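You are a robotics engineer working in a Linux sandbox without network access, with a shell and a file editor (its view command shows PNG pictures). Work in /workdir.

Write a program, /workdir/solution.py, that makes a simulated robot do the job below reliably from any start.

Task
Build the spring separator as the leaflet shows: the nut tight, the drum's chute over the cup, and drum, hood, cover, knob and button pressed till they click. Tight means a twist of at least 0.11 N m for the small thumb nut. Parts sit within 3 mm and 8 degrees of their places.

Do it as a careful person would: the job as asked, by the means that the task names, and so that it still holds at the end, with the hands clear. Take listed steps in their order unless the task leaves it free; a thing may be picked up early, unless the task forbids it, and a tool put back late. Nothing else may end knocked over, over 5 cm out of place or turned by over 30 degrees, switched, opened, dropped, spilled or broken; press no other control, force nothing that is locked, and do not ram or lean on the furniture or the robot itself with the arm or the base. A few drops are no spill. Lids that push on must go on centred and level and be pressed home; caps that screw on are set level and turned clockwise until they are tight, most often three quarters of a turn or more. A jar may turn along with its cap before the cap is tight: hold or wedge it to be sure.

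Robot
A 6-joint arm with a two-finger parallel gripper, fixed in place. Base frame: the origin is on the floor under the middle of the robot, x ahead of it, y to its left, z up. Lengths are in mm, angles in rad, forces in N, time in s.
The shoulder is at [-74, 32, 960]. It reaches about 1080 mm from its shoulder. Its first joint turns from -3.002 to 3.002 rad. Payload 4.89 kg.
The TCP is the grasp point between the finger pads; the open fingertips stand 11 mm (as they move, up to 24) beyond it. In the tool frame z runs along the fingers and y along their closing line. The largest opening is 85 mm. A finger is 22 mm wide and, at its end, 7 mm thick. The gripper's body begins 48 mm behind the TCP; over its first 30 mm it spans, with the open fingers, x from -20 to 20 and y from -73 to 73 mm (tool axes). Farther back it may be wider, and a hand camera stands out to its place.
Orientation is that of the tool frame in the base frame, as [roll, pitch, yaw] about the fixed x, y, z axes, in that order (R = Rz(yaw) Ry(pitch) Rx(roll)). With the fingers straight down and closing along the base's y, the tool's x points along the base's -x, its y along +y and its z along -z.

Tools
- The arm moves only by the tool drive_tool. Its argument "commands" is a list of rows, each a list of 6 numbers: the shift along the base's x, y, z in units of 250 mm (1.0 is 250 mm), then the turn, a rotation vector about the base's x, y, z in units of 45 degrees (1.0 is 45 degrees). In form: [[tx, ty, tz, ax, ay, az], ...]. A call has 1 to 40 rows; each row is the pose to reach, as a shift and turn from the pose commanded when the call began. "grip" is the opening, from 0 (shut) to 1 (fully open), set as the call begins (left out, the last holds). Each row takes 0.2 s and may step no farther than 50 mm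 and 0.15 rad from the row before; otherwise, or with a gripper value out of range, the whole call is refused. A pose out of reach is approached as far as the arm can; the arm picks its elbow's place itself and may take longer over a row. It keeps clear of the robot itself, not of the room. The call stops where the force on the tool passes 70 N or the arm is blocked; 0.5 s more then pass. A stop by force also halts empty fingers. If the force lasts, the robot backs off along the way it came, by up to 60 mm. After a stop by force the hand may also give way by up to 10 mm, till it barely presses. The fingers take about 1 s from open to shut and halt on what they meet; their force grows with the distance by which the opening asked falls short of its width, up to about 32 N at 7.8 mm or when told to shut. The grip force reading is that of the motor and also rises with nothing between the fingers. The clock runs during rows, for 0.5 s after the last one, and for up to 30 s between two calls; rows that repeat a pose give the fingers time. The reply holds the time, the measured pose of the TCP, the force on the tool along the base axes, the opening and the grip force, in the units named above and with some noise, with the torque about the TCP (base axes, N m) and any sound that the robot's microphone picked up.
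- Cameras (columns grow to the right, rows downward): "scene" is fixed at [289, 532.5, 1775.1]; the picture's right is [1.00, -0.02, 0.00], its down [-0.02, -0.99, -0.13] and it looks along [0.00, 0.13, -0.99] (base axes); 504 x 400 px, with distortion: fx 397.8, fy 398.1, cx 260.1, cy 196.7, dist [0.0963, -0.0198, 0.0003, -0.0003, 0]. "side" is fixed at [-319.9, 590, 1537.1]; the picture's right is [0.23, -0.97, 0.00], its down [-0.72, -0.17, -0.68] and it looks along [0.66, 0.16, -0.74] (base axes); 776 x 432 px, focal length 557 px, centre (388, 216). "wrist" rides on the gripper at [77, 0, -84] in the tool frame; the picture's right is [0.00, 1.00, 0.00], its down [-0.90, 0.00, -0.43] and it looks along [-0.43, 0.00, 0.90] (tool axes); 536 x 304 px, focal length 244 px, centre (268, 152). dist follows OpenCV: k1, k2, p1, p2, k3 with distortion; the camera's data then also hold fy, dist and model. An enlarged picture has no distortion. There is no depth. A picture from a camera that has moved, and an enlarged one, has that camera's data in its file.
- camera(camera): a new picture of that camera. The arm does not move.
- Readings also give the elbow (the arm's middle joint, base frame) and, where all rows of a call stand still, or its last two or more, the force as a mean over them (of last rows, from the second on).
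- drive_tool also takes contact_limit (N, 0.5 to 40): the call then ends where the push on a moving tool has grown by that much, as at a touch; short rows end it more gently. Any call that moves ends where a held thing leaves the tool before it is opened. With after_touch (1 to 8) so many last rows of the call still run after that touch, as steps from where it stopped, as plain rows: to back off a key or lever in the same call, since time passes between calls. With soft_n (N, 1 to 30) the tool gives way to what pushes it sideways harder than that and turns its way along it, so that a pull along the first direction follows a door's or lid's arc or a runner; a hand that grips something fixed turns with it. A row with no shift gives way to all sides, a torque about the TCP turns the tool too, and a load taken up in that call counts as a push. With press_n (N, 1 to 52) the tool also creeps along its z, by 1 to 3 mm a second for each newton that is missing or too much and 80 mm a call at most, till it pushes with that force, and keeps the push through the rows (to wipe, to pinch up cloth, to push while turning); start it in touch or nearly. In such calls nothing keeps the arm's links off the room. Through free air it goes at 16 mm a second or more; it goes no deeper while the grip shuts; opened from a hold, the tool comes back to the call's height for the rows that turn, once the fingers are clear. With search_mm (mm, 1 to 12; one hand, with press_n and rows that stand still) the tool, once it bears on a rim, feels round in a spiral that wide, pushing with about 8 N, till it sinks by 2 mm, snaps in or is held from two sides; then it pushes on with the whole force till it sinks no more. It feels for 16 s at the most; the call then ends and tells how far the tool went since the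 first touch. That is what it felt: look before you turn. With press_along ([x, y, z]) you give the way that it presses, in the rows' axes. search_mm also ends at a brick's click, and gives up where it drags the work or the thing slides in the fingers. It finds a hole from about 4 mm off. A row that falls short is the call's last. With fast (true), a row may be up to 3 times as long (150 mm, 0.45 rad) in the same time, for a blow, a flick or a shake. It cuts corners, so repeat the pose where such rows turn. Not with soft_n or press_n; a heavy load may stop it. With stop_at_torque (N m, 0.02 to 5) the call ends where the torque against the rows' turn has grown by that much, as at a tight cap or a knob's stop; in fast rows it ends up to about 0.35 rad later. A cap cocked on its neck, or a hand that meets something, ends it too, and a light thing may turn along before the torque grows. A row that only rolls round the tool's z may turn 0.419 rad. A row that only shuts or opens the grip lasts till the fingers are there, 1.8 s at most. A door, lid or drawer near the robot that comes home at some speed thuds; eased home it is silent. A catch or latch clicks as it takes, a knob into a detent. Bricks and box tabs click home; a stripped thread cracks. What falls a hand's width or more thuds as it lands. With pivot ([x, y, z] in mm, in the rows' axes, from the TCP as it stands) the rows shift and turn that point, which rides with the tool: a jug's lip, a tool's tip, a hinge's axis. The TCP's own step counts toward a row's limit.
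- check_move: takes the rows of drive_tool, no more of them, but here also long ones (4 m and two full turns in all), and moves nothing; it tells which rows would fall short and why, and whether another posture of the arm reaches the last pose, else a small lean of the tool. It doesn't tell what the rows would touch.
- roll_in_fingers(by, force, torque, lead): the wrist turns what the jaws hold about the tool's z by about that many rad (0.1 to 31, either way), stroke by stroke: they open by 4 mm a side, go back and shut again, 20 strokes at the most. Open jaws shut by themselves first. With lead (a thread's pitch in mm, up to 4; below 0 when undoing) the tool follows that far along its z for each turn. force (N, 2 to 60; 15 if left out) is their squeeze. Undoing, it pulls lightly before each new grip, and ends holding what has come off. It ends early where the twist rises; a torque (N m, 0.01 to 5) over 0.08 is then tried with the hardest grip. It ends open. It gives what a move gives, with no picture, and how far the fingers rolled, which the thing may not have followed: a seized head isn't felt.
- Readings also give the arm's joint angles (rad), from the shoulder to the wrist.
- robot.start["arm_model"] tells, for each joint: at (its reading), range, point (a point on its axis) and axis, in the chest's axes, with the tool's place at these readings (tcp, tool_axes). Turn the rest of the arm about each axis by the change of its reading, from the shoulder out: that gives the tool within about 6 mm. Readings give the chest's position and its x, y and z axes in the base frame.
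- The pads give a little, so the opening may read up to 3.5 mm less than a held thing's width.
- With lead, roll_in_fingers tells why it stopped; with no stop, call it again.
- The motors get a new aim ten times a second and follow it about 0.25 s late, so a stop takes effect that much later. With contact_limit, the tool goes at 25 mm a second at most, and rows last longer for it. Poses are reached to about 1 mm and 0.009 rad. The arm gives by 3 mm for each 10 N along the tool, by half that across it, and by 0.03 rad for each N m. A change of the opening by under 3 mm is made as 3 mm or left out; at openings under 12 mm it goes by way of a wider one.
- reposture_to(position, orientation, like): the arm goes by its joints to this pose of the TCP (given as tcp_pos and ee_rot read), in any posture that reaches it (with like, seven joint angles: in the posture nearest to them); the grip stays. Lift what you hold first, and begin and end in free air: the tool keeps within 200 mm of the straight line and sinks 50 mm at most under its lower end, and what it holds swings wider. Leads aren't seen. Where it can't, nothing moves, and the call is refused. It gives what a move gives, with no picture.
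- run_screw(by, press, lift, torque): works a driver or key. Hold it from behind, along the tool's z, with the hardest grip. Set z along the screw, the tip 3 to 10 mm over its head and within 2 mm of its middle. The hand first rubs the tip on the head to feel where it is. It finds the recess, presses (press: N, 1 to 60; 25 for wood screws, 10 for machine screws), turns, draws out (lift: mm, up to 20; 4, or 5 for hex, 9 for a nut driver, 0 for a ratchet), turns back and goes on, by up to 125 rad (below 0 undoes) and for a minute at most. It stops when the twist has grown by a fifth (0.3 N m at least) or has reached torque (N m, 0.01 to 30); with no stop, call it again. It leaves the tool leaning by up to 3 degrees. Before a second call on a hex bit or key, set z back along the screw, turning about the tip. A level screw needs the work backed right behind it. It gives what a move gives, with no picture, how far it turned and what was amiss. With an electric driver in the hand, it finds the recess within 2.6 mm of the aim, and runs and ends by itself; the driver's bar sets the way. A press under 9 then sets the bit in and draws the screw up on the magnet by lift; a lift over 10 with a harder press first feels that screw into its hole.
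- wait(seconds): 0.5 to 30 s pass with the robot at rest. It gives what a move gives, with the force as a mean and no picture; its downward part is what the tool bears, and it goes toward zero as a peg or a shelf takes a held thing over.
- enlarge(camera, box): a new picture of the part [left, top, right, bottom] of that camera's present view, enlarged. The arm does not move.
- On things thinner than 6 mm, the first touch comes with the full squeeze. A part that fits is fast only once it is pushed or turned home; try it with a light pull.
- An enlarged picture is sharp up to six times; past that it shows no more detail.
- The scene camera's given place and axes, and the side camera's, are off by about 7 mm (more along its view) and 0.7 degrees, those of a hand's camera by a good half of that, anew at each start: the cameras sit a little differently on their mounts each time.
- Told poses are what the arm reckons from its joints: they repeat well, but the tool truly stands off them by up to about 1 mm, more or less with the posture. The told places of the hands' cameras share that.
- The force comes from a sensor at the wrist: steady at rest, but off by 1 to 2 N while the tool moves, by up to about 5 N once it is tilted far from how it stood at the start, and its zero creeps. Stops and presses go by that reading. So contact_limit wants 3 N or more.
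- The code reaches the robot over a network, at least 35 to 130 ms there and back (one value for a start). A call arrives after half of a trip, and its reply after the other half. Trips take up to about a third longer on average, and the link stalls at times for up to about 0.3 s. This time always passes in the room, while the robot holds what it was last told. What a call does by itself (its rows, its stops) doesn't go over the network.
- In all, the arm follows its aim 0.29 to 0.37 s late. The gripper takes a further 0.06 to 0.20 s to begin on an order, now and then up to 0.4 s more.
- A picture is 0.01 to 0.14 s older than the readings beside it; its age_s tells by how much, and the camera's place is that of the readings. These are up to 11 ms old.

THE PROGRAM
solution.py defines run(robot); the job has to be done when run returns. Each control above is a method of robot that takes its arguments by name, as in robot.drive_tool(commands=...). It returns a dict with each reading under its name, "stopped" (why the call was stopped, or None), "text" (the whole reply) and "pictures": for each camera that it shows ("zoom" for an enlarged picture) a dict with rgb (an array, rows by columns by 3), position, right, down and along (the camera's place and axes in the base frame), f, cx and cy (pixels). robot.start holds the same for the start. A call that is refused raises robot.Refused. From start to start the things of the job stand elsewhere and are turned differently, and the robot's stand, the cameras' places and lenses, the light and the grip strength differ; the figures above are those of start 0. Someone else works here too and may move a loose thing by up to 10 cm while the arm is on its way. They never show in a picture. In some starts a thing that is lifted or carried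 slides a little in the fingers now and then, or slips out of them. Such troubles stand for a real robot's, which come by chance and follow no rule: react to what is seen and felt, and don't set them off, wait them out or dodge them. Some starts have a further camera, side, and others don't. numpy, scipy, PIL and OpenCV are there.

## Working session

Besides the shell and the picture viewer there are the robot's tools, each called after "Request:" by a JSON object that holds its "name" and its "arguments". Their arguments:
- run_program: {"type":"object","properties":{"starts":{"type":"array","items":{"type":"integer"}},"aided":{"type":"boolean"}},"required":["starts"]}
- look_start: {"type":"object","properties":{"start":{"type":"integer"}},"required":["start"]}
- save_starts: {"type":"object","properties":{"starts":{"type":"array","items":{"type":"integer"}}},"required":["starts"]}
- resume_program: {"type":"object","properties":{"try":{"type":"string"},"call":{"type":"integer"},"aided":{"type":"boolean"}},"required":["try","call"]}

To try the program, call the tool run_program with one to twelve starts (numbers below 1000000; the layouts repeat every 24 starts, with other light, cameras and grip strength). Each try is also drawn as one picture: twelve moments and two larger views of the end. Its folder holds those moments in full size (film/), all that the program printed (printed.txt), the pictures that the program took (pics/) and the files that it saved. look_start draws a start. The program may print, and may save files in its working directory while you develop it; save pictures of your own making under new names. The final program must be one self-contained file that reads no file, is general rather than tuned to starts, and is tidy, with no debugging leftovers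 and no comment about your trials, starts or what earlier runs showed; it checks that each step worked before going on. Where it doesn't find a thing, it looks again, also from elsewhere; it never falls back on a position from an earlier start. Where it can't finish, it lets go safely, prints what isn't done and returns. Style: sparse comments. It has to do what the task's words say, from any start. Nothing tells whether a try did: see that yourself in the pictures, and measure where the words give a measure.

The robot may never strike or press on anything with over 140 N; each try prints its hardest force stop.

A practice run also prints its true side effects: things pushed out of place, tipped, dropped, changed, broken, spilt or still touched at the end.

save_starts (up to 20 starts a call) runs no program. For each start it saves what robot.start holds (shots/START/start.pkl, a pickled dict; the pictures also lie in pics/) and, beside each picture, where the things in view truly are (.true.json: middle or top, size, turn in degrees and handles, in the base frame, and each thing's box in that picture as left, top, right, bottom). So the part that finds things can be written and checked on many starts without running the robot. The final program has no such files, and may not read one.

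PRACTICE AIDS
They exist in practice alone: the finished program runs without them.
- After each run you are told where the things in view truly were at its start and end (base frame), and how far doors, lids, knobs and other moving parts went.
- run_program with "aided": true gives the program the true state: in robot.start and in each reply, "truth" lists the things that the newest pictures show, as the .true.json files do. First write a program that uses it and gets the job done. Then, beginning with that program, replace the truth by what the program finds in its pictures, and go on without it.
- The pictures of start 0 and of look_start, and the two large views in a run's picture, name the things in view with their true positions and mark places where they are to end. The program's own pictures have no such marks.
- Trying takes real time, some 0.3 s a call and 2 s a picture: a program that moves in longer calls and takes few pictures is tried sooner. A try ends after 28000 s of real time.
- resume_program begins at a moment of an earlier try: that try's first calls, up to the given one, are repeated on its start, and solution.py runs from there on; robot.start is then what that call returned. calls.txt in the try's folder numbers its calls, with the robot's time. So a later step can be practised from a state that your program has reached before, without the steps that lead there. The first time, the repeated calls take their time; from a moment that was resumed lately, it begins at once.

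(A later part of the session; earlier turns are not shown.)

```bash
cd /workdir && cat src/c_arm.py src/d_room.py src/e_find.py
```

```text
# ---------------------------------------------------------------- the arm

class Kinematics:
    """Closed-form kinematics of the arm in its elbow-up posture."""

    def __init__(self, start):
        model = start['arm_model']
        used = [0, 1, 3, 4, 5, 6]
        point = np.array(model['point'])[used]
        axis = np.array(model['axis'])[used]
        self.range = np.array(model['range'])[used]
        self.origin = point[0] + np.array(start['chest position'])

        def across(a, b):
            return np.linalg.norm(np.cross(b - a, axis[1]))
        self.upper, self.fore = across(point[1], point[2]), across(point[2], point[3])
        self.side = (point[4] - point[0]) @ axis[1]
        self.fore_side = (point[3] - point[0]) @ axis[1]
        self.link = abs((point[5] - point[4]) @ axis[4])
        self.hand = abs((np.array(model['tcp']) - point[4]) @ axis[5])

    def joints(self, T):
        """Joint angles for poses, and the reach that is left over (mm; below 0: out of reach)."""
        x, z = T[..., :3, 0], T[..., :3, 2]
        wrist = T[..., :3, 3] - self.hand * z - self.origin
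        far = np.maximum(np.hypot(wrist[..., 0], wrist[..., 1]), self.side + 1)
        q1 = np.arctan2(wrist[..., 1], wrist[..., 0]) - np.arcsin(self.side / far)
        out = np.stack([np.cos(q1), np.sin(q1), 0 * q1], -1)
        left = np.cross(Z, out)
        u = unit(np.cross(z, left))
        end = wrist - self.link * u
        r, h = (end * out).sum(-1), end[..., 2]
        d = np.hypot(r, h)
        q3 = np.arccos(np.clip((d * d - self.upper ** 2 - self.fore ** 2) / (2 * self.upper * self.fore), -1, 1))
        q2 = np.arctan2(r, h) - np.arctan2(self.fore * np.sin(q3), self.upper + self.fore * np.cos(q3))
        q4 = q2 + q3 + np.arctan2(u[..., 2], (u * out).sum(-1))
        q5 = np.arccos(np.clip((z * left).sum(-1), -1, 1))
        q6 = np.arctan2((x * np.cross(u, z)).sum(-1), -(x * u).sum(-1))
        q = np.stack([q1, q2, q3, q4, q5, q6], -1)
        within = np.all((q > self.range[:, 0] + .06) & (q < self.range[:, 1] - .06), -1) & (np.sin(q5) > .35)
        spare = self.upper + self.fore - d
        return q, np.where(within | (spare < 2), spare, -50.)

    def chain(self, q):
        """The tool's pose and the centres of elbow and wrist joints."""
        out = level(q[0])
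        left = np.cross(Z, out)
        pitch = q[3] - q[1] - q[2]
        u = out * np.cos(pitch) + Z * np.sin(pitch)
        elbow = self.origin + self.fore_side * left + self.upper * (out * np.sin(q[1]) + Z * np.cos(q[1]))
        first = elbow + self.fore * (out * np.sin(q[1] + q[2]) + Z * np.cos(q[1] + q[2]))
        second = first + (self.side - self.fore_side) * left
        third = second + self.link * u
        z = left * np.cos(q[4]) + np.cross(left, u) * np.sin(q[4])
        x = -u * np.cos(q[5]) + np.cross(u, z) * np.sin(q[5])
        return pose(third + self.hand * z, np.stack([x, np.cross(z, x), z], 1)), (elbow, first, second, third)

    def balls(self, T):
        """Balls (x, y, z, radius) that cover forearm and wrist."""
        _, (elbow, first, second, third) = self.chain(self.joints(T)[0])
        left, u = unit(second - first), unit(third - second)
        centres = [elbow + (first - elbow) * t for t in np.linspace(0, 1, 8)]
        centres += [first - 25 * left, (first + second) / 2, second, second - 25 * u, (second + third) / 2, third]
        return np.c_[centres, np.full(len(centres), 54.)]


def hand_balls(width):
    """Balls (x, y, z, radius) that cover fingers, gripper and camera, in the tool frame."""
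    tip, half = reach_out(width), width / 2
    balls = []
    for s in (-1, 1):
        balls += [(x, s * (half + 3.3), tip - d, 3.5) for x in (-7.5, -2.5, 2.5, 7.5) for d in (3.5, 9, 15, 22, 29, 35)]
        balls += [(x, s * (half + 9.5), tip - d, 5) for x in (-4, 4) for d in (10, 17, 24, 32)]
        knuckle = np.array([0, s * (half + 21), tip - 50])
        top = np.array([0, s * np.interp(width, [0, 44, 85], [54, 61, 63]), np.interp(width, [0, 85], [-65, -88])])
        balls += [(*(knuckle + (top - knuckle) * t + X * x), 12) for t in (0, .33, .67, 1) for x in (-6, 6)]
        balls += [(x, s * (half + 7), tip - 48, 9) for x in (-11, 0, 11)]
        balls += [(0, s * 22, -76, 25)]
    balls += [(0, 0, -z, 42) for z in (112, 135, 160, 185, 210)]
    balls += [(-40, 0, -z, 21) for z in (98, 112)] + [(84, 0, -100, 24), (55, 0, -113, 14)]
    return np.array(balls)


def placed_balls(T, balls):
    return np.c_[apply(T, balls[:, :3]), balls[:, 3]]


class Arm:
    """Moves the tool and keeps track of the commanded pose."""
    MOUNT = pose((77.2, 0, -84.45), turn(-Y * np.radians(25.5)) @ turn(Z * PI / 2))

    def __init__(self, robot):
        self.robot = robot
        self.kin = Kinematics(robot.start)
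        self.reading = robot.start
        self.aim, self.calm = self.tool, 1
        self.sounds = ''
        self.mount = self.MOUNT
        told = View(robot.start['pictures']['wrist']).told
        self.offsets = [(told @ inverse(self.MOUNT))[:3, 3] - self.tool[:3, 3]]
        self.lens = {name: View(picture) for name, picture in robot.start['pictures'].items()}

    @property
    def tool(self):
        return pose(self.reading['tcp_pos'], Rotation.from_euler('xyz', self.reading['ee_rot']).as_matrix())

    @property
    def width(self):
        return self.reading['gripper_width']

    @property
    def force(self):
        return np.array(self.reading.get('mean force', self.reading['contact_force']))

    def note(self, reading):
        self.reading = reading
        self.sounds += ' '.join(line for line in reading['text'].splitlines() if line.startswith('heard'))
        return reading['stopped']

    def follow(self, poses, **options):
        """Drives through the poses; returns why it stopped, or None."""
        while poses:
            start, rows = self.aim, []
            for T in poses[:40]:
                spin = spin_between(start, T)
                if rows and np.linalg.norm(spin) > 2.6:
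                    break
                rows.append([float(v) for v in np.r_[(T[:3, 3] - start[:3, 3]) / 250, spin / (PI / 4)]])
            stopped = self.note(self.robot.drive_tool(commands=rows, **options))
            aim, poses = poses[len(rows) - 1], poses[len(rows):]
            miss = np.linalg.norm(self.tool[:3, 3] - aim[:3, 3])
            # Rows count from the commanded pose, which can only be told from where the tool stands.
            self.calm = 0 if stopped or miss > 1.6 or 'press_n' in options else self.calm + 1
            self.aim = between(aim, self.tool, max(1 / max(self.calm, 1), .2))
            if stopped or (miss > (9 if poses else 20) and 'press_n' not in options):
                return stopped or 'the arm fell short'
        return None

    def press(self, force, rows=4, **options):
        return self.follow([self.aim] * rows, press_n=force, press_along=[0., 0., -1.], **options)

    def roll(self, **options):
        stopped = self.note(self.robot.roll_in_fingers(**options))
        self.aim, self.calm = self.tool, 0
        return stopped

    def line(self, T, step=40., start=None):
        start = self.aim if start is None else start
        steps = np.linalg.norm(T[:3, 3] - start[:3, 3]) / step, np.linalg.norm(spin_between(start, T)) / .13, 1
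        n = int(np.ceil(max(steps)))
        return [between(start, T, k / n) for k in range(1, n + 1)]

    def swing(self, start, T):
        """Poses along the straight way in joint space."""
        q0, q1 = self.kin.joints(start)[0], self.kin.joints(T)[0]
        fine = [self.kin.chain(q0 + (q1 - q0) * t)[0] for t in np.linspace(0, 1, 200)]
        poses, last = [], start
        for now, then in zip(fine[1:], fine[2:]):
            spin = np.arccos(np.clip((np.trace(then[:3, :3] @ last[:3, :3].T) - 1) / 2, -1, 1))
            if np.linalg.norm(then[:3, 3] - last[:3, 3]) > 40 or spin > .135:
                poses.append(now)
                last = now
        return poses + [T]

    def go(self, T, step=40., settle=1, **options):
        return self.follow(self.line(T, step) + [T] * settle, **options)

    def grip(self, width):
        return self.follow([self.aim], grip=float(np.clip(width / 85, 0, 1)))

    def pause(self, seconds=.5):
        self.note(self.robot.wait(seconds=seconds))

    def look(self, points=None, camera='wrist', margin=1.25):
        """A picture, enlarged to frame the points."""
        lens = self.lens[camera]
        if camera == 'wrist':
            lens.T = self.tool @ self.mount
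        box = None
        if points is not None:
            points = np.asarray(points, float).reshape(-1, 3)
            uv = np.clip(lens.project(points), 0, lens.size)
            low, high = uv.min(0), uv.max(0)
            share = max(((high - low) * margin / lens.size).max(), lens.scale(points.mean(0)) / 4.5)
            half = lens.size / 2 * np.clip(share, 1 / 6, 1)
            middle = np.clip((low + high) / 2, half, lens.size - half)
            box = [float(v) for v in np.clip(np.r_[middle - half, middle + half], 0, np.tile(lens.size, 2))]
        reply = self.robot.enlarge(camera=camera, box=box) if box else self.robot.camera(camera=camera)
        view = View(next(iter(reply['pictures'].values())))
        if camera != 'wrist':
            view.T = lens.T @ inverse(lens.told) @ view.told
            return view
        view.tool = view.told @ inverse(self.MOUNT)
        if len(self.offsets) < 5:
            self.offsets.append(view.tool[:3, 3] - self.tool[:3, 3])
        view.tool = shifted(view.tool, -np.mean(self.offsets, 0))
        view.T = view.tool @ self.mount
        view.width = self.width
        view.hand = [apply(view.tool, solid(self.width, side)) for solid in (pad, finger_back) for side in (-1, 1)]
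        return view


# ---------------------------------------------------------------- what is in the way

def prisms(shape, T):
    """Upright prisms (side normals, offsets, top) that hold the shape's solids."""
    flat = T[:3, 0] if abs(T[2, 2]) > .7 else T[:3, 2]
    normals = np.array([level(heading(flat) + k * PI / 8)[:2] for k in range(16)])
    solids = [apply(T, s) for s in [*shape.solids, *shape.clear]]
    return [(normals, (s[:, :2] @ normals.T).max(0), s[:, 2].max()) for s in solids]


class Chart:
    """A grid over the table."""

    def __init__(self, middle, half, cell):
        self.low, self.cell = np.asarray(middle[:2]) - half, cell
        axis = np.arange(0, 2 * half, cell)
        self.xy = np.stack(np.meshgrid(axis, axis), -1) + self.low

    def points(self, z):
        return np.concatenate([self.xy, np.full(self.xy.shape[:2] + (1,), z)], -1)

    def index(self, points):
        return (np.asarray(points)[..., :2] - self.low) / self.cell

    def read(self, image, points):
        at = np.clip(np.round(self.index(points)).astype(int), 0, len(self.xy) - 1)
        return image[at[..., 1], at[..., 0]]


class Room:
    """The table, the base, the parts, the leaflet and other people's things."""
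    CLUTTER_TOP = 50.

    def __init__(self):
        self.table = None
        self.base = None
        self.loose = {}
        self.built = {}
        self.boards = []
        self.chart = self.clutter = self.margin = None

    def things(self, skip=None):
        yield BASE, self.base
        for name, T in self.built.items():
            if name != skip:
                yield shape_of(name), self.base @ T
        for name, T in self.loose.items():
            if name != skip:
                yield shape_of(name), T

    def blockers(self, skip=None):
        return [apply(self.base @ T, s) for name, T in self.built.items() if name != skip
                for s in [*shape_of(name).solids, *shape_of(name).clear]]

    def hiding(self, view, name, T):
        """The solids that may stand between the camera and a part."""
        points = apply(T, shape_of(name).points)
        middle, near = apply(T, shape_of(name).middle), []

        def away(solid, origin):
            return np.linalg.norm((solid - origin)[..., :2], axis=-1)
        for shape, P in self.things(name):
            for solid in (apply(P, s) for s in shape.solids):
                inside = away(solid, middle).max() < away(points, middle).max() + 1
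                if not inside and away(solid, view.eye).min() < away(middle, view.eye):
                    near.append(solid)
        return near

    def gaps(self, balls, skip=None):
        """For sets of balls (..., n, 4): the least gap to known things, and to unknown ones."""
        xy, z, r = balls[..., :2], balls[..., 2], balls[..., 3]
        lowest = (z - r).min()
        under = (z - r - self.table).min(-1)
        beside = np.full(under.shape, 99.)
        for shape, T in self.things(skip):
            for normals, offsets, top in prisms(shape, T):
                if top > lowest - 30:
                    out, over = (xy @ normals.T - offsets).max(-1), z - top
                    gap = np.where((out > 0) & (over > 0), np.hypot(out, over), np.maximum(out, over)) - r
                    under = np.minimum(under, gap.min(-1))
                    beside = np.minimum(beside, np.where(out > -r, gap, 99).min(-1))
        for board in self.boards:
            beside = np.minimum(beside, (board.gap(balls[..., :3]) - r).min(-1))
        unknown = np.full(under.shape, 99.)
        if self.chart is not None:
            out, over = self.chart.read(self.clutter, xy), np.maximum(z - self.table - self.CLUTTER_TOP, 0)
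            unknown = (np.hypot(out, over) - r).min(-1)
        return np.minimum(under, beside), beside, unknown


# ---------------------------------------------------------------- finding things

# Ranges of hue, saturation and lightness.
ANY = (-999, 999)
YELLOW, GREEN = ((-100, -62), (.42, 9), ANY), ((-170, -115), (.25, 9), ANY)
PAINTS = {
    'base': [((138, 180), (.14, .55), (-.7, .7))],
    'disc': [(ANY, (0, .13), (.2, 9))],
    'rotor': [YELLOW],
    'nut': [YELLOW, ((-125, -62), (.1, 9), (.4, 9))],
    'battery': [(ANY, (0, .2), ANY), GREEN],
    'button': [((-24, 16), (.45, 9), ANY)],
    'knob': [(ANY, (0, .26), (-9, -.1))],
    'cover': [(ANY, (0, .16), (-.6, .6))],
    'cup': [((78, 150), (.22, 9), ANY)],
    'drum': [(ANY, (0, .25), (-.4, .5))],
    'ring': [((-62, -25), (.5, 9), ANY), ((-62, -25), (.42, 9), (.1, 9))],
    'hood': [GREEN],
    'hopper': [(ANY, (0, .13), (-.25, 9))],
}
UPSIDE_DOWN, ON_SIDE = turn(X * PI), turn(Y * PI / 2)


def painted(view, kind):
    if kind not in view.paints:
        view.paints[kind] = np.any([np.all([(c >= low) & (c <= high) for c, (low, high) in zip(view.colours, paint)], 0)
                                    for paint in PAINTS[kind]], 0)
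    return view.paints[kind]


def stances(kind, fallen):
    """The ways in which a part may rest, each with the headings (degrees) worth telling apart."""
    all_round = np.arange(0, 360, 12)
    own = {'rotor': np.arange(0, 90, 10), 'cover': all_round[:15], 'drum': all_round}.get(kind, [0])
    found = [(np.eye(3), own)]
    if kind == 'drum':
        found += [(turn(Y * .39) @ turn(X * side * PI / 2), all_round) for side in (1, -1)]
    elif kind == 'cover':
        found += [(ON_SIDE, all_round), (ON_SIDE @ turn(Z * PI / 2), all_round)]
    elif fallen and kind in ('nut', 'battery', 'button', 'knob', 'cup', 'hopper'):
        found += [(turn(Y * 1.1) if kind == 'hopper' else ON_SIDE, all_round)]
    return found + [(UPSIDE_DOWN, own)] * fallen


def resting(shape, R, xy, floor):
    """The pose with these axes in which the shape's middle is over xy and it touches the floor."""
    return pose(np.r_[xy[:2] - (R @ shape.middle)[:2], floor - (shape.points @ R[2]).min()], R)


def seen_from_above(view, chart, z, mask, hidden):
    """A mask of the view laid out on the chart at height z, and where it is known."""
    uv = view.project(chart.points(z))
    known = view.holds(uv) & (sample(np.float32(~view.mask([*hidden, *view.hand])), uv) > .5)
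    return sample(np.float32(mask), uv) * known, np.float32(known)


def disc_kernel(radius):
    n = int(np.ceil(radius))
    return np.float32(np.hypot(*np.mgrid[-n:n + 1, -n:n + 1]) <= radius)


def blobs(view, kind, chart, floor, hidden, count):
    """Places where a patch of the part's paint and size is seen."""
    shape = SHAPES[kind]
    radius = 36. if kind in ('cover', 'drum') else shape.points[:, 0].max() + 1
    paint, known = seen_from_above(view, chart, floor + min(shape.height * .7, 35), painted(view, kind), hidden)
    inner, outer = disc_kernel(radius / chart.cell), disc_kernel((radius * 1.3 + 10) / chart.cell)
    inside, seen = cv2.filter2D(paint, -1, inner), cv2.filter2D(known, -1, inner) / inner.sum()
    worth = inside / inner.sum() - (cv2.filter2D(paint, -1, outer) - inside) / (outer.sum() - inner.sum())
    worth[seen < .8] = 0
    places = []
    while len(places) < count and worth.max() > (.3 if kind in ('cover', 'drum') else .2):
        places.append(chart.xy.reshape(-1, 2)[worth.argmax()])
        worth[np.linalg.norm(chart.xy - places[-1], axis=2) < radius * 1.3 + 6] = 0
    return places


def paint_share(view, kind, T, hidden):
    """How well the outline is filled with the part's paint, and how little else lies around it."""
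    bodies, clear = SHAPES[kind].at(T), ~view.mask([*hidden, *view.hand])
    rim = max(int(2 * view.scale(T[:3, 3])), 1)
    inside, around = view.mask(bodies) & clear, view.mask(bodies, 3 * rim) & ~view.mask(bodies, rim) & clear
    paint = painted(view, kind)
    filled = paint[inside].sum() / (inside.sum() + 1) / {'ring': .35, 'drum': .55}.get(kind, .7)
    return min(filled, 1) * (1 - paint[around].sum() / (around.sum() + 1))


def identify(view, kind, xy, floor, hidden, fallen, span):
    """Fits the part near xy in each of its stances; returns how well the best one fits, and its pose."""
    shape, fits = SHAPES[kind], []
    step = max(1.5 / view.scale(np.r_[xy[:2], floor]), span / 9)
    for R, headings in stances(kind, fallen):
        found = [slide_search(view, shape, resting(shape, turn(Z * a) @ R, xy, floor), [X, Y], span, hidden, step)
                 for a in np.radians(headings)]
        for T, _ in sorted(found, key=lambda pair: -pair[1])[:4]:
            T = refine([view], shape, T, [3, 3, 1, 0, 0, .15 * (len(headings) > 1)], blockers=hidden,
                       reaches=np.maximum(np.array([3, 2, 1.2, .6]) * view.scale(T[:3, 3]), 2).round())
            shown = np.clip((borne_out(view, shape, T, hidden) - .5) / 1.5, 0, 1)
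            fits.append(((shown - .5).sum(), shown.mean(), T))
    _, share, T = max(fits, key=lambda fit: fit[0])
    return share * paint_share(view, kind, T, hidden), T


def sightings(views, kind, chart, floor, hidden=(), fallen=False):
    """All (fit, pose) for one kind of part, the best first."""
    found, tried = [], []
    for xy in [xy for view in views for xy in blobs(view, kind, chart, floor, hidden, 6)]:
        if all(np.linalg.norm(xy - other) > 10 for other in tried):
            tried.append(xy)
            view = min(views, key=lambda v: abs(v.project(np.r_[xy, floor + 20]) / v.size - .5).max())
            found.append(identify(view, kind, xy, floor, hidden, fallen, 16 if fallen or kind == 'drum' else 10))
    return sorted(found, key=lambda fit: -fit[0])
```

```bash
cd /workdir && cat src/f_job.py
```

```text
# ---------------------------------------------------------------- the job

class Step:
    """One part's step; lengths in mm, heights from the deck.

    seat: its height when home; entry: where it first meets its mate; rest: how far short of
    home it stops before it is pressed or screwed; tips, width: where and how wide it is held;
    pusher: the opening with which the fingertips press on its top; turns: its equal headings.
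    """

    def __init__(self, name, at, seat, entry, tips, width, mate=None, rest=0., pusher=None, turns=0, hover=(0, 0)):
        self.name, self.at, self.seat, self.entry, self.rest = name, at, seat, entry, rest
        self.tips, self.width, self.mate, self.pusher, self.turns = tips, width, mate, pusher, turns
        self.hover = np.r_[hover, entry - seat + 30]
        self.kind = kind_of(name)
        self.shape = SHAPES[self.kind]
        self.home = pose((*at, DECK + seat))


STEPS = [
    Step('disc', SPINDLE, 0, 36, 2, 51),
    Step('rotor', SPINDLE, 10.1, 36, 1.8, 43, turns=4),
    Step('nut', SPINDLE, 24.1, 36, 3.5, 22.6, rest=6),
    Step('rear battery', WELLS[1], 0, 13.5, 24, 26, hover=(40, 0)),
    Step('front battery', WELLS[0], 0, 13.5, 24, 26, hover=(40, 0)),
    Step('button', RUN_PIN, 0, 9.5, 3, 17, rest=2, pusher=0),
    Step('knob', SPEED_PIN, 0, 9.5, 4, 22, rest=2, pusher=0, hover=(10, -25)),
    Step('cover', HOLDER, 0, 50, 26, 42, rest=2, pusher=14, turns=2),
    Step('cup', CUP_RING, 0, 5, 15, 44),
    Step('drum', SPINDLE, 0, 38, 46, 59.2, mate='disc', rest=2, pusher=49.5, turns=1),
    Step('ring', SPINDLE, 64.2, 72.5, 9.5, 59.1, mate='drum'),
    Step('hood', SPINDLE, 74.3, 82.5, 9.5, 59.1, mate='ring', rest=2, pusher=36),
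    Step('hopper', SPINDLE, 82.4, 94.5, 23, 50, mate='hood'),
]


class Grasp:
    """The tool's pose in the part's frame, and the width that it grips."""

    def __init__(self, T, width, lean, cost=0., axial=False):
        self.T, self.width, self.lean, self.axial = T, width, lean, axial
        self.cost = cost

    @property
    def opening(self):
        return min(self.width + 15, 85)

    @property
    def release(self):
        return min(self.width + 7, 85)


def upright_grasps(step):
    grasps = []
    for tilt in np.radians([0, -8, 8, -16, 16, -24, 24, -32, 32]):
        if step.kind == 'cover':
            ways = [(0, 74), (PI, 74), (PI / 2, 42), (-PI / 2, 42)]
        elif step.kind == 'drum':
            ways = [(k * PI + a, step.width) for k in (0, 1) for a in (0, -.25, .25, -.5, .5)]
        elif step.kind == 'rotor':
            ways = [(k * PI / 2, step.width) for k in range(4)]
        else:
            ways = [(0, step.width)]
        for yaw, width in ways:
            R = tool_axes(yaw, tilt)
            point = Z * (step.tips + 4.75 + 3 * abs(np.sin(tilt)))
            inner = np.array([-5 * np.sin(tilt), 0, reach_out(width) - 4.75])
            grasps.append(Grasp(pose(point - R @ inner, R), width, tilt, 14 * tilt ** 2 + 2 * abs(tilt)))
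    return grasps


def side_grasps(step, T, leans):
    """Grasps on a lying part, the hand leaning towards the part's top by the given angles."""
    up = T[:3, :3].T @ Z
    up = unit(up - up[2] * Z)
    along = {'drum': 25., 'cover': 30.}.get(step.kind, step.shape.height / 2)
    width = step.width if step.kind != 'cover' else 74. if abs(up[0]) > .7 else 42.
    deep = 10. if step.kind in ('drum', 'cover') else 5.
    grasps = []
    for lean in leans:
        z = -(up * np.cos(lean) + Z * np.sin(lean))
        for side in (1, -1):
            y = side * np.cross(up, Z)
            R = np.stack([np.cross(y, z), y, z], 1)
            grasps.append(Grasp(pose(Z * along - z * (reach_out(width) - deep), R), width, lean, axial=True))
    return grasps


ALL_WAYS = np.arange(36) * PI / 18


class Builder:
    def __init__(self, robot):
        self.arm = Arm(robot)
        self.kin = self.arm.kin
        self.room = Room()
        self.held = None
        self.moved = set()

    # ------------------------------------------------------------ planning

    def costs(self, tools, width, skip=None):
        """What speaks against each tool pose; infinite where it is out of reach or blocked."""
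        tools = np.array(tools)
        q, spare = self.kin.joints(tools)
        above = tools.copy()
        above[:, 2, 3] += 60
        spare = np.minimum(spare, self.kin.joints(above)[1])
        cost = np.full(len(tools), np.inf)
        good = np.flatnonzero(spare > 4)
        if len(good):
            hand = hand_balls(width)
            balls = np.array([np.vstack([placed_balls(T, hand), self.kin.balls(T)]) for T in tools[good]])
            least, beside, unknown = self.room.gaps(balls, skip)
            cost[good] = (np.where(least < .8, np.inf, 0) + 6 * np.exp(-beside / 5) + np.exp(-beside / 20)
                          + 3 * np.exp(-np.maximum(unknown, -4) / 5) + 4 * np.exp(-spare[good] / 12)
                          + .08 * q[good, 5] ** 2 + 2 * np.exp((abs(q[good, 5]) - 3) / .08))
        return cost

    def best_pick(self, step, T, grasp):
        starts = spun(T, ALL_WAYS) if is_upright(T) and not step.turns else [T]
        cost = self.costs([S @ grasp.T for S in starts], grasp.opening, step.name)
        return cost.min(), starts[cost.argmin()]

    def plan(self, step, T, grasps, goals):
        """The cheapest (cost, grasp, part's pose now, its goal) among the choices."""
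        best = (np.inf, None, None, None)
        for grasp in grasps:
            if grasp.cost < best[0]:
                pick, start = self.best_pick(step, T, grasp)
                if pick + grasp.cost < best[0]:
                    put = self.costs([G @ grasp.T for G, _ in goals], grasp.release, step.name)
                    put = put + [extra for _, extra in goals]
                    if pick + put.min() + grasp.cost < best[0]:
                        best = (pick + put.min() + grasp.cost, grasp, start, goals[put.argmin()][0])
        return best

    def homes(self, step):
        ways = np.arange(step.turns) * 2 * PI / step.turns if step.turns else ALL_WAYS
        return [(T, 0.) for T in spun(self.room.base @ step.home, ways)]

    def free_spots(self, step, count=7):
        """Clear places on the table, well within reach."""
        room = self.room
        grid = np.arange(-400, 401, 20.)
        xy = np.stack(np.meshgrid(grid, grid), -1).reshape(-1, 2) + room.base[:2, 3]
        balls = np.c_[xy, np.full(len(xy), room.table + 5), np.zeros(len(xy))][:, None]
        _, beside, unknown = room.gaps(balls, step.name)
        edge = room.chart.read(room.margin, xy)
        clear = np.minimum(np.minimum(beside, unknown), edge) - step.shape.span / 2
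        far = np.linalg.norm(xy - self.kin.origin[:2], axis=1)
        cost = 4 * np.exp(-clear / 15) + (np.maximum(abs(far - 680) - 90, 0) / 60) ** 2
        cost = np.where(clear > 8, cost + np.linalg.norm(xy - room.base[:2, 3], axis=1) / 400, np.inf)
        spots = []
        while len(spots) < count and np.isfinite(cost.min()):
            i = cost.argmin()
            spots.append((np.r_[xy[i], room.table], cost[i]))
            cost[np.linalg.norm(xy - xy[i], axis=1) < 55] = np.inf
        return spots

    def next_move(self, step, T):
        """Plans the part's next move: to its home, or else to a better place or stance on the table."""
        ways = ALL_WAYS[::2]
        if is_upright(T):
            grasps = upright_grasps(step)
            if step.kind == 'nut':
                direct = self.plan(step, T, grasps[:1], self.homes(step))
            else:
                direct = self.plan(step, T, grasps, self.homes(step))
            here = min(self.best_pick(step, T, g)[0] for g in grasps if g.lean == 0)
            if direct[1] is not None and (abs(direct[1].lean) < .3 or here < 4 or step.name in self.moved):
                return 'home', direct
            goals = [(G, c) for p, c in self.free_spots(step) for G in spun(pose(p), ways)]
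            aside = self.plan(step, T, grasps, goals)
            return ('aside', aside) if aside[1] is not None else ('home', direct)
        spots = self.free_spots(step)
        leans = side_grasps(step, T, np.radians([45, 52, 38, 58, 32]))
        for grasp in leans:
            grasp.cost = 8 * (grasp.lean - PI / 4) ** 2
        raised = self.plan(step, T, leans, [(G, c) for p, c in spots for G in spun(pose(p), ways)])
        if raised[0] < 9 or (raised[1] is not None and step.name in self.moved):
            return 'raise', raised
        goals, middle = [], apply(T, step.shape.middle)
        for p, c in spots:
            lying = [pose(np.r_[p[:2], middle[2]], turn(Z * a)) @ pose(-middle) @ T for a in ways]
            then = np.min([self.costs([G @ g.T for G in lying], g.opening, step.name) for g in leans[:6]], 0)
            goals += [(G, c + extra) for G, extra in zip(lying, then) if np.isfinite(extra)]
        grasps = side_grasps(step, T, np.radians([0, 12, -12, 24, -24, 36, -36, 48]))
        for grasp in grasps:
            grasp.cost = 3 * grasp.lean ** 2
        aside = self.plan(step, T, grasps, goals) if goals else (np.inf, None)
        return ('aside', aside) if aside[1] is not None else ('raise', raised)

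    # ------------------------------------------------------------ moving

    def clear_way(self, poses, skip):
        balls = hand_balls(max(self.arm.width, 30))
        if self.held:
            points = apply(self.held[1], self.held[0].shape.points[::4])
            balls = np.vstack([balls, np.c_[points, np.zeros(len(points))]])
        balls = np.array([np.vstack([placed_balls(T, balls), self.kin.balls(T)]) for T in poses])
        least, _, unknown = self.room.gaps(balls, skip)
        return min(least.min(), unknown.min())

    def within_reach(self, T):
        inward = -unit(np.r_[(T[:3, 3] - self.kin.origin)[:2], 0])
        for _ in range(60):
            if self.kin.joints(T)[1] > 8:
                break
            T = shifted(T, inward * 6)
        return T

    def travel(self, goal, **options):
        """Goes to a pose in free air, no higher than it must."""
        arm, skip = self.arm, self.held[0].name if self.held else None
        best = None
        for lift in (0, 25, 50, 80, 120, 170):
            height = min(arm.aim[2, 3], goal[2, 3]) + lift
            first, last = [self.within_reach(shifted(T, Z * (height - T[2, 3]))) if height > T[2, 3] + 1 else T
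                           for T in (arm.aim, goal)]
            across = arm.swing(first, last)
            dense = [P for a, b in zip([first, *across], across) for P in arm.line(b, 20, a)]
            gap = self.clear_way([first] + dense, skip)
            if best is None or gap > best[0] + 2:
                best = gap, first, across, last
            if gap > 16:
                break
        _, first, across, last = best
        poses = (arm.line(first) if first is not arm.aim else []) + across
        poses += arm.line(goal, start=last) if last is not goal else []
        self.expect(arm.follow(poses + [goal], **options))

    def expect(self, stopped):
        """Raises where a move did not go as planned."""
        if self.held and self.arm.width < self.held[2].width - 6:
            raise Lost('the %s left the fingers' % self.held[0].name)
        if stopped:
            raise Trouble(stopped)

    def look_pose(self, R, point, ahead):
        """A pose with these axes from which the point is in clear view."""
        return self.within_reach(pose(point - R @ [15, 0, ahead], R))

    # ------------------------------------------------------------ the base and the camera

    def calibrate(self):
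        """Finds the hand camera's true mount and the table's height, rolling the hand over the base."""
        arm, room = self.arm, self.room
        for _ in range(4):
            views = []
            for roll in (0, 1.9, -1.9):
                out = heading(room.base[:3, 3] - self.kin.origin)
                if not views:
                    over = self.within_reach(pose(room.base[:3, 3] + Z * 175, tool_axes(out + PI)))
                self.travel(pose(over[:3, 3], tool_axes(out + PI + roll)), grip=1.)
                views.append(arm.look(apply(room.base, BASE.points), margin=1.2))
            tips = arm.look(apply(arm.tool, block((-11, 11), (-52, 52), (-10, 12))), margin=1.15)
            mount, base, quality = fit_mount(views, tips, room.base)
            if quality > .7:
                arm.mount, room.base, room.table = mount, base, base[2, 3]
                return
            self.survey()
        raise Trouble('the base was not found')

    def check_base(self, near=None):
        """Fits the base from where the hand is; returns the close view, or None if it has been moved."""
        arm, room = self.arm, self.room
        views = [arm.look(apply(room.base, BASE.points), margin=1.1)]
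        held = [apply(views[0].tool @ self.held[1], s) for s in self.held[0].shape.solids + list(
            self.held[0].shape.clear)] if self.held else []
        spread = [3, 3, 1, 0, 0, .03]
        for T in (room.base, slide_search(views[0], BASE, room.base, [X, Y], 12, room.blockers() + held)[0]):
            T = refine(views, BASE, T, spread, blockers=room.blockers() + held, reaches=(6, 4, 3, 2))
            if support(views[0], BASE, T, room.blockers() + held) > .6:
                break
        else:
            return None
        room.base = T
        if near is None:
            return views[0]
        views.append(arm.look(apply(T, near)))
        room.base = refine(views, BASE, T, [1, 1, 1, 0, 0, .005], blockers=room.blockers() + held, reaches=(4, 3, 2))
        views[1].hand += held
        return views[1]

    # ------------------------------------------------------------ handling

    def inspect(self, step, T, span=16):
        """A close look at a part on the table; its pose, or None if it is not there."""
        arm, shape = self.arm, step.shape
        around = np.vstack([apply(T, shape.points) + d * span for d in (X, -X, Y, -Y)])
        view = arm.look(around, margin=1.)
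        hidden = self.room.hiding(view, step.name, T)
        tries = [T]
        if step.turns or not is_upright(T):
            middle = apply(T, shape.middle)
            ways = [0] if span < 5 else np.arange(-45, 45, 7.5) if step.kind == 'rotor' else np.arange(-18, 19, 6)
            tries = [pose(middle, turn(Z * np.radians(a))) @ pose(-middle) @ T for a in ways]
        T = max((slide_search(view, shape, S, [X, Y], span, hidden) for S in tries), key=lambda found: found[1])[0]
        yaw = .1 if step.turns or not is_upright(T) else 0
        T = refine([view], shape, T, [2, 2, 1, 0, 0, yaw], blockers=hidden)
        return T if support(view, shape, T, hidden) > .55 else None

    def approach(self, step):
        """Finds the part, plans its next move and leaves the hand above it."""
        room = self.room
        for _ in range(4):
            if step.name not in room.loose:
                self.search(step)
            T = room.loose[step.name]
            grasp, start = self.next_move(step, T)[1][1:3]
            if grasp is None:
                raise Trouble('no way to take the %s' % step.name)
            R = (start @ grasp.T)[:3, :3]
            top = apply(T, step.shape.middle)
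            top[2] = apply(T, step.shape.points)[:, 2].max()
            self.travel(self.look_pose(R, top, 75 + step.shape.span * .3), grip=1.)
            T = self.inspect(step, T)
            if T is not None:
                room.loose[step.name] = T
                aim, (_, grasp, start, goal) = self.next_move(step, T)
                if grasp is not None:
                    return aim, grasp, start, goal
            else:
                del room.loose[step.name]
        raise Trouble('the %s was not found' % step.name)

    def pick(self, step, grasp, T):
        arm = self.arm
        goal = T @ grasp.T
        way = -goal[:3, 2] if grasp.axial else Z
        height = apply(T, step.shape.points)[:, 2].max() - apply(goal, Z * reach_out(grasp.width))[2]
        above = shifted(goal, way * (height + 14) / way[2])
        self.travel(self.within_reach(shifted(above, Z * 15)), grip=grasp.opening / 85)
        self.expect(arm.go(above, settle=2))
        T = self.inspect(step, T, span=3)
        if T is None:
            raise Trouble('the %s is no longer there' % step.name)
        goal = T @ grasp.T
        if arm.go(goal, step=8, contact_limit=7) and arm.tool[2, 3] > goal[2, 3] + 2:
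            arm.go(above)
            raise Trouble('the fingers met something beside the %s' % step.name)
        arm.grip(0)
        if not -4.5 < arm.width - grasp.width < 2.5:
            arm.grip(grasp.opening)
            arm.go(above)
            raise Trouble('the fingers missed the %s' % step.name)
        inhand = inverse(arm.tool) @ T
        inhand[1, 3] = 0
        self.held = step, inhand, grasp
        del self.room.loose[step.name]
        self.expect(arm.go(shifted(arm.aim, Z * 20), step=20, settle=0))

    def check_hold(self):
        """Measures how the part sits in the fingers."""
        arm, (step, inhand, grasp) = self.arm, self.held
        view = arm.look(apply(arm.tool @ inhand, step.shape.points), margin=1.4)
        frame, expected = view.tool[:3, :3], view.tool @ inhand
        spin = .04 if step.turns and is_upright(expected) else .01
        T = refine([view], step.shape, expected, [.6, .4, .3, .005, .01, spin], frame, reaches=(6, 4, 3, 2, 2))
        best = support(view, step.shape, T, within=2), T
        if best[0] < .85:
            best = best[0] + .12, T
            pivot = apply(view.tool, Z * (reach_out(grasp.width) - 6))
            for pitch in (0, -.1, .1, -.2, .2, -.35, .35):
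                T = pose(pivot, turn(frame[:, 1] * pitch)) @ pose(-pivot) @ expected
                T = slide_search(view, step.shape, T, [frame[:, 0], frame[:, 2]], 8)[0]
                T = refine([view], step.shape, T, [3, .4, 3, .005, .06, spin], frame, reaches=(12, 8, 5, 3, 2, 2))
                best = max(best, (support(view, step.shape, T, within=2), T), key=lambda found: found[0])
        if best[0] < .5:
            raise Trouble('the %s is not held as it should be' % step.name)
        self.held = step, inverse(view.tool) @ best[1], grasp

    def tool_for(self, goal):
        """The tool pose that brings the held part to the goal."""
        step, inhand, _ = self.held
        if step.turns or not is_upright(goal):
            return goal @ inverse(inhand)
        now = self.arm.tool @ inhand
        return pose(goal[:3, 3], turn_between(now[:3, 2], goal[:3, 2]) @ now[:3, :3]) @ inverse(inhand)

    def let_go(self, rise):
        arm, (_, _, grasp) = self.arm, self.held
        self.held = None
        arm.grip(grasp.opening if grasp.axial else grasp.release)
        way = -arm.aim[:3, 2] if grasp.axial else Z
        arm.go(self.within_reach(shifted(arm.aim, way * rise / way[2])), step=20, settle=0)

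    def set_down(self, goal):
        """Puts the held part on the table."""
        arm, (step, _, grasp) = self.arm, self.held
        self.travel(self.within_reach(shifted(goal @ inverse(self.held[1]), Z * 35)))
        self.check_hold()
        tool = goal @ inverse(self.held[1])
        self.expect(arm.go(shifted(tool, Z * 6)))
        arm.go(shifted(tool, -Z * 4), step=2, contact_limit=3.5)
        self.expect(None)
        self.room.loose[step.name] = goal
        self.moved.add(step.name)
        self.let_go(apply(goal, step.shape.points)[:, 2].max() - apply(tool, Z * reach_out(grasp.width))[2] + 18)

    def line_up(self, step, local):
        """Carries the part over its home (local: in the base's frame); returns its goal."""
        arm, room = self.arm, self.room
        for _ in range(3):
            tool = room.base @ pose(step.hover) @ local @ inverse(self.held[1])
            self.travel(self.within_reach(shifted(tool, -tool[:3, 0] * 12)))
            self.check_hold()
            reach = 30 if step.mate else 22
            view = self.check_base(np.vstack([circle(reach, DECK + z, *step.at) for z in (step.seat, step.entry)]))
            if view is not None:
                break
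            self.find_base()
        else:
            raise Trouble('the base was not found')
        goal = room.base @ local
        if step.mate:
            mate = room.base @ room.built[step.mate]
            others = [s for s in room.blockers(step.mate) if s[:, 2].max() > mate[2, 3] + shape_of(step.mate).height]
            seen = refine([view], shape_of(step.mate), mate, [.7, .7, .3, 0, 0, 0], blockers=others, reaches=(5, 3, 2))
            if support(view, shape_of(step.mate), seen, others) > .5:
                goal = shifted(goal, (mate[:3, 3] - goal[:3, 3]) * [1, 1, 0] + seen[:3, 3] - mate[:3, 3])
        return goal

    def offset(self, goal):
        """How far the held part is beside its goal, and above it."""
        off = (self.arm.tool @ self.held[1])[:3, 3] - goal[:3, 3]
        return np.hypot(*off[:2]), off[2]

    def lower(self, step, goal, feel):
        """Lowers the part into its home; whether it got there."""
        arm, tool, depth = self.arm, self.tool_for(goal), step.entry - step.seat
        self.expect(arm.go(shifted(tool, Z * (depth + 14)), settle=0))
        self.expect(arm.go(shifted(tool, Z * (depth + 8)), settle=1))
        self.expect(arm.go(shifted(tool, Z * (depth + 4)), settle=2))
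        arm.sounds = ''
        arm.go(shifted(tool, -Z * 2), step=3, contact_limit=5)
        self.expect(None)
        if self.offset(goal)[1] > step.rest + 2.3 and feel:
            arm.press(8, rows=2, search_mm=2.5)
            arm.press(2, rows=2)
            self.expect(None)
        beside, above = self.offset(goal)
        return beside < 3 and -2.5 < above < step.rest + 2.3 and self.check_base() is not None

    def clicked(self):
        return 'snap' in self.arm.sounds or 'click' in self.arm.sounds

    def press_home(self, step, goal):
        """Presses on the part's top with the fingertips until it clicks."""
        arm, R = self.arm, self.arm.aim[:3, :3]
        tip = np.array([-np.clip(R[2, 0] * 60, -6.15, 6.15), 0, reach_out(step.pusher) - 4.75])
        tool = pose(goal[:3, 3] + Z * (step.shape.height + 4.75) - R @ tip, R)
        arm.grip(step.pusher)
        self.expect(arm.go(shifted(tool, Z * (step.rest + 5)), step=10, settle=2))
        arm.go(shifted(tool, -Z * 2), step=3, contact_limit=5)
        for force in (25, 35, 48):
            if not self.clicked():
                arm.press(force, rows=6)
        arm.press(2, rows=2)
        above = arm.tool[2, 3] - tool[2, 3]
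        arm.go(self.within_reach(shifted(tool, Z * 25)), step=20, settle=0)
        return above

    def tighten(self, step):
        arm = self.arm
        for _ in range(5):
            arm.roll(by=31., force=15., torque=.16, lead=1.)
            if 'twist' in arm.reading['text']:
                break

    def confirm(self, step, local):
        """Looks at the part that was let go; whether it sits in its home."""
        room = self.room
        view = self.check_base(apply(local, step.shape.points))
        if view is None:
            return False
        T = room.base @ local
        hidden = room.hiding(view, step.name, T)
        T = refine([view], step.shape, T, [1, 1, 1, .01, .01, .03 * bool(step.turns)], blockers=hidden)
        room.built[step.name] = inverse(room.base) @ T
        return support(view, step.shape, T, hidden) > .45

    def fit(self, step, goal):
        """Puts the held part into its home and makes it fast."""
        arm, room = self.arm, self.room
        local = inverse(room.base) @ goal
        for attempt in range(4):
            goal = self.line_up(step, local)
            if self.lower(step, goal, feel=attempt > 0):
                break
            arm.go(shifted(arm.aim, Z * (step.entry - step.seat + 8 - self.offset(goal)[1])), step=10, settle=0)
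        else:
            raise Trouble('the %s does not go in' % step.name)
        if step.kind == 'nut':
            self.tighten(step)
        if step.pusher is not None:
            arm.press(16, rows=6)
            arm.press(2, rows=2)
        self.let_go(step.shape.height - step.tips + 20)
        room.built[step.name] = local
        if step.pusher is not None and not self.clicked():
            self.press_home(step, room.base @ local)
        self.confirm(step, local)

    def build(self, step):
        for _ in range(5):
            aim, grasp, start, goal = self.approach(step)
            self.pick(step, grasp, start)
            if aim == 'home':
                return self.fit(step, goal)
            self.set_down(goal)
```

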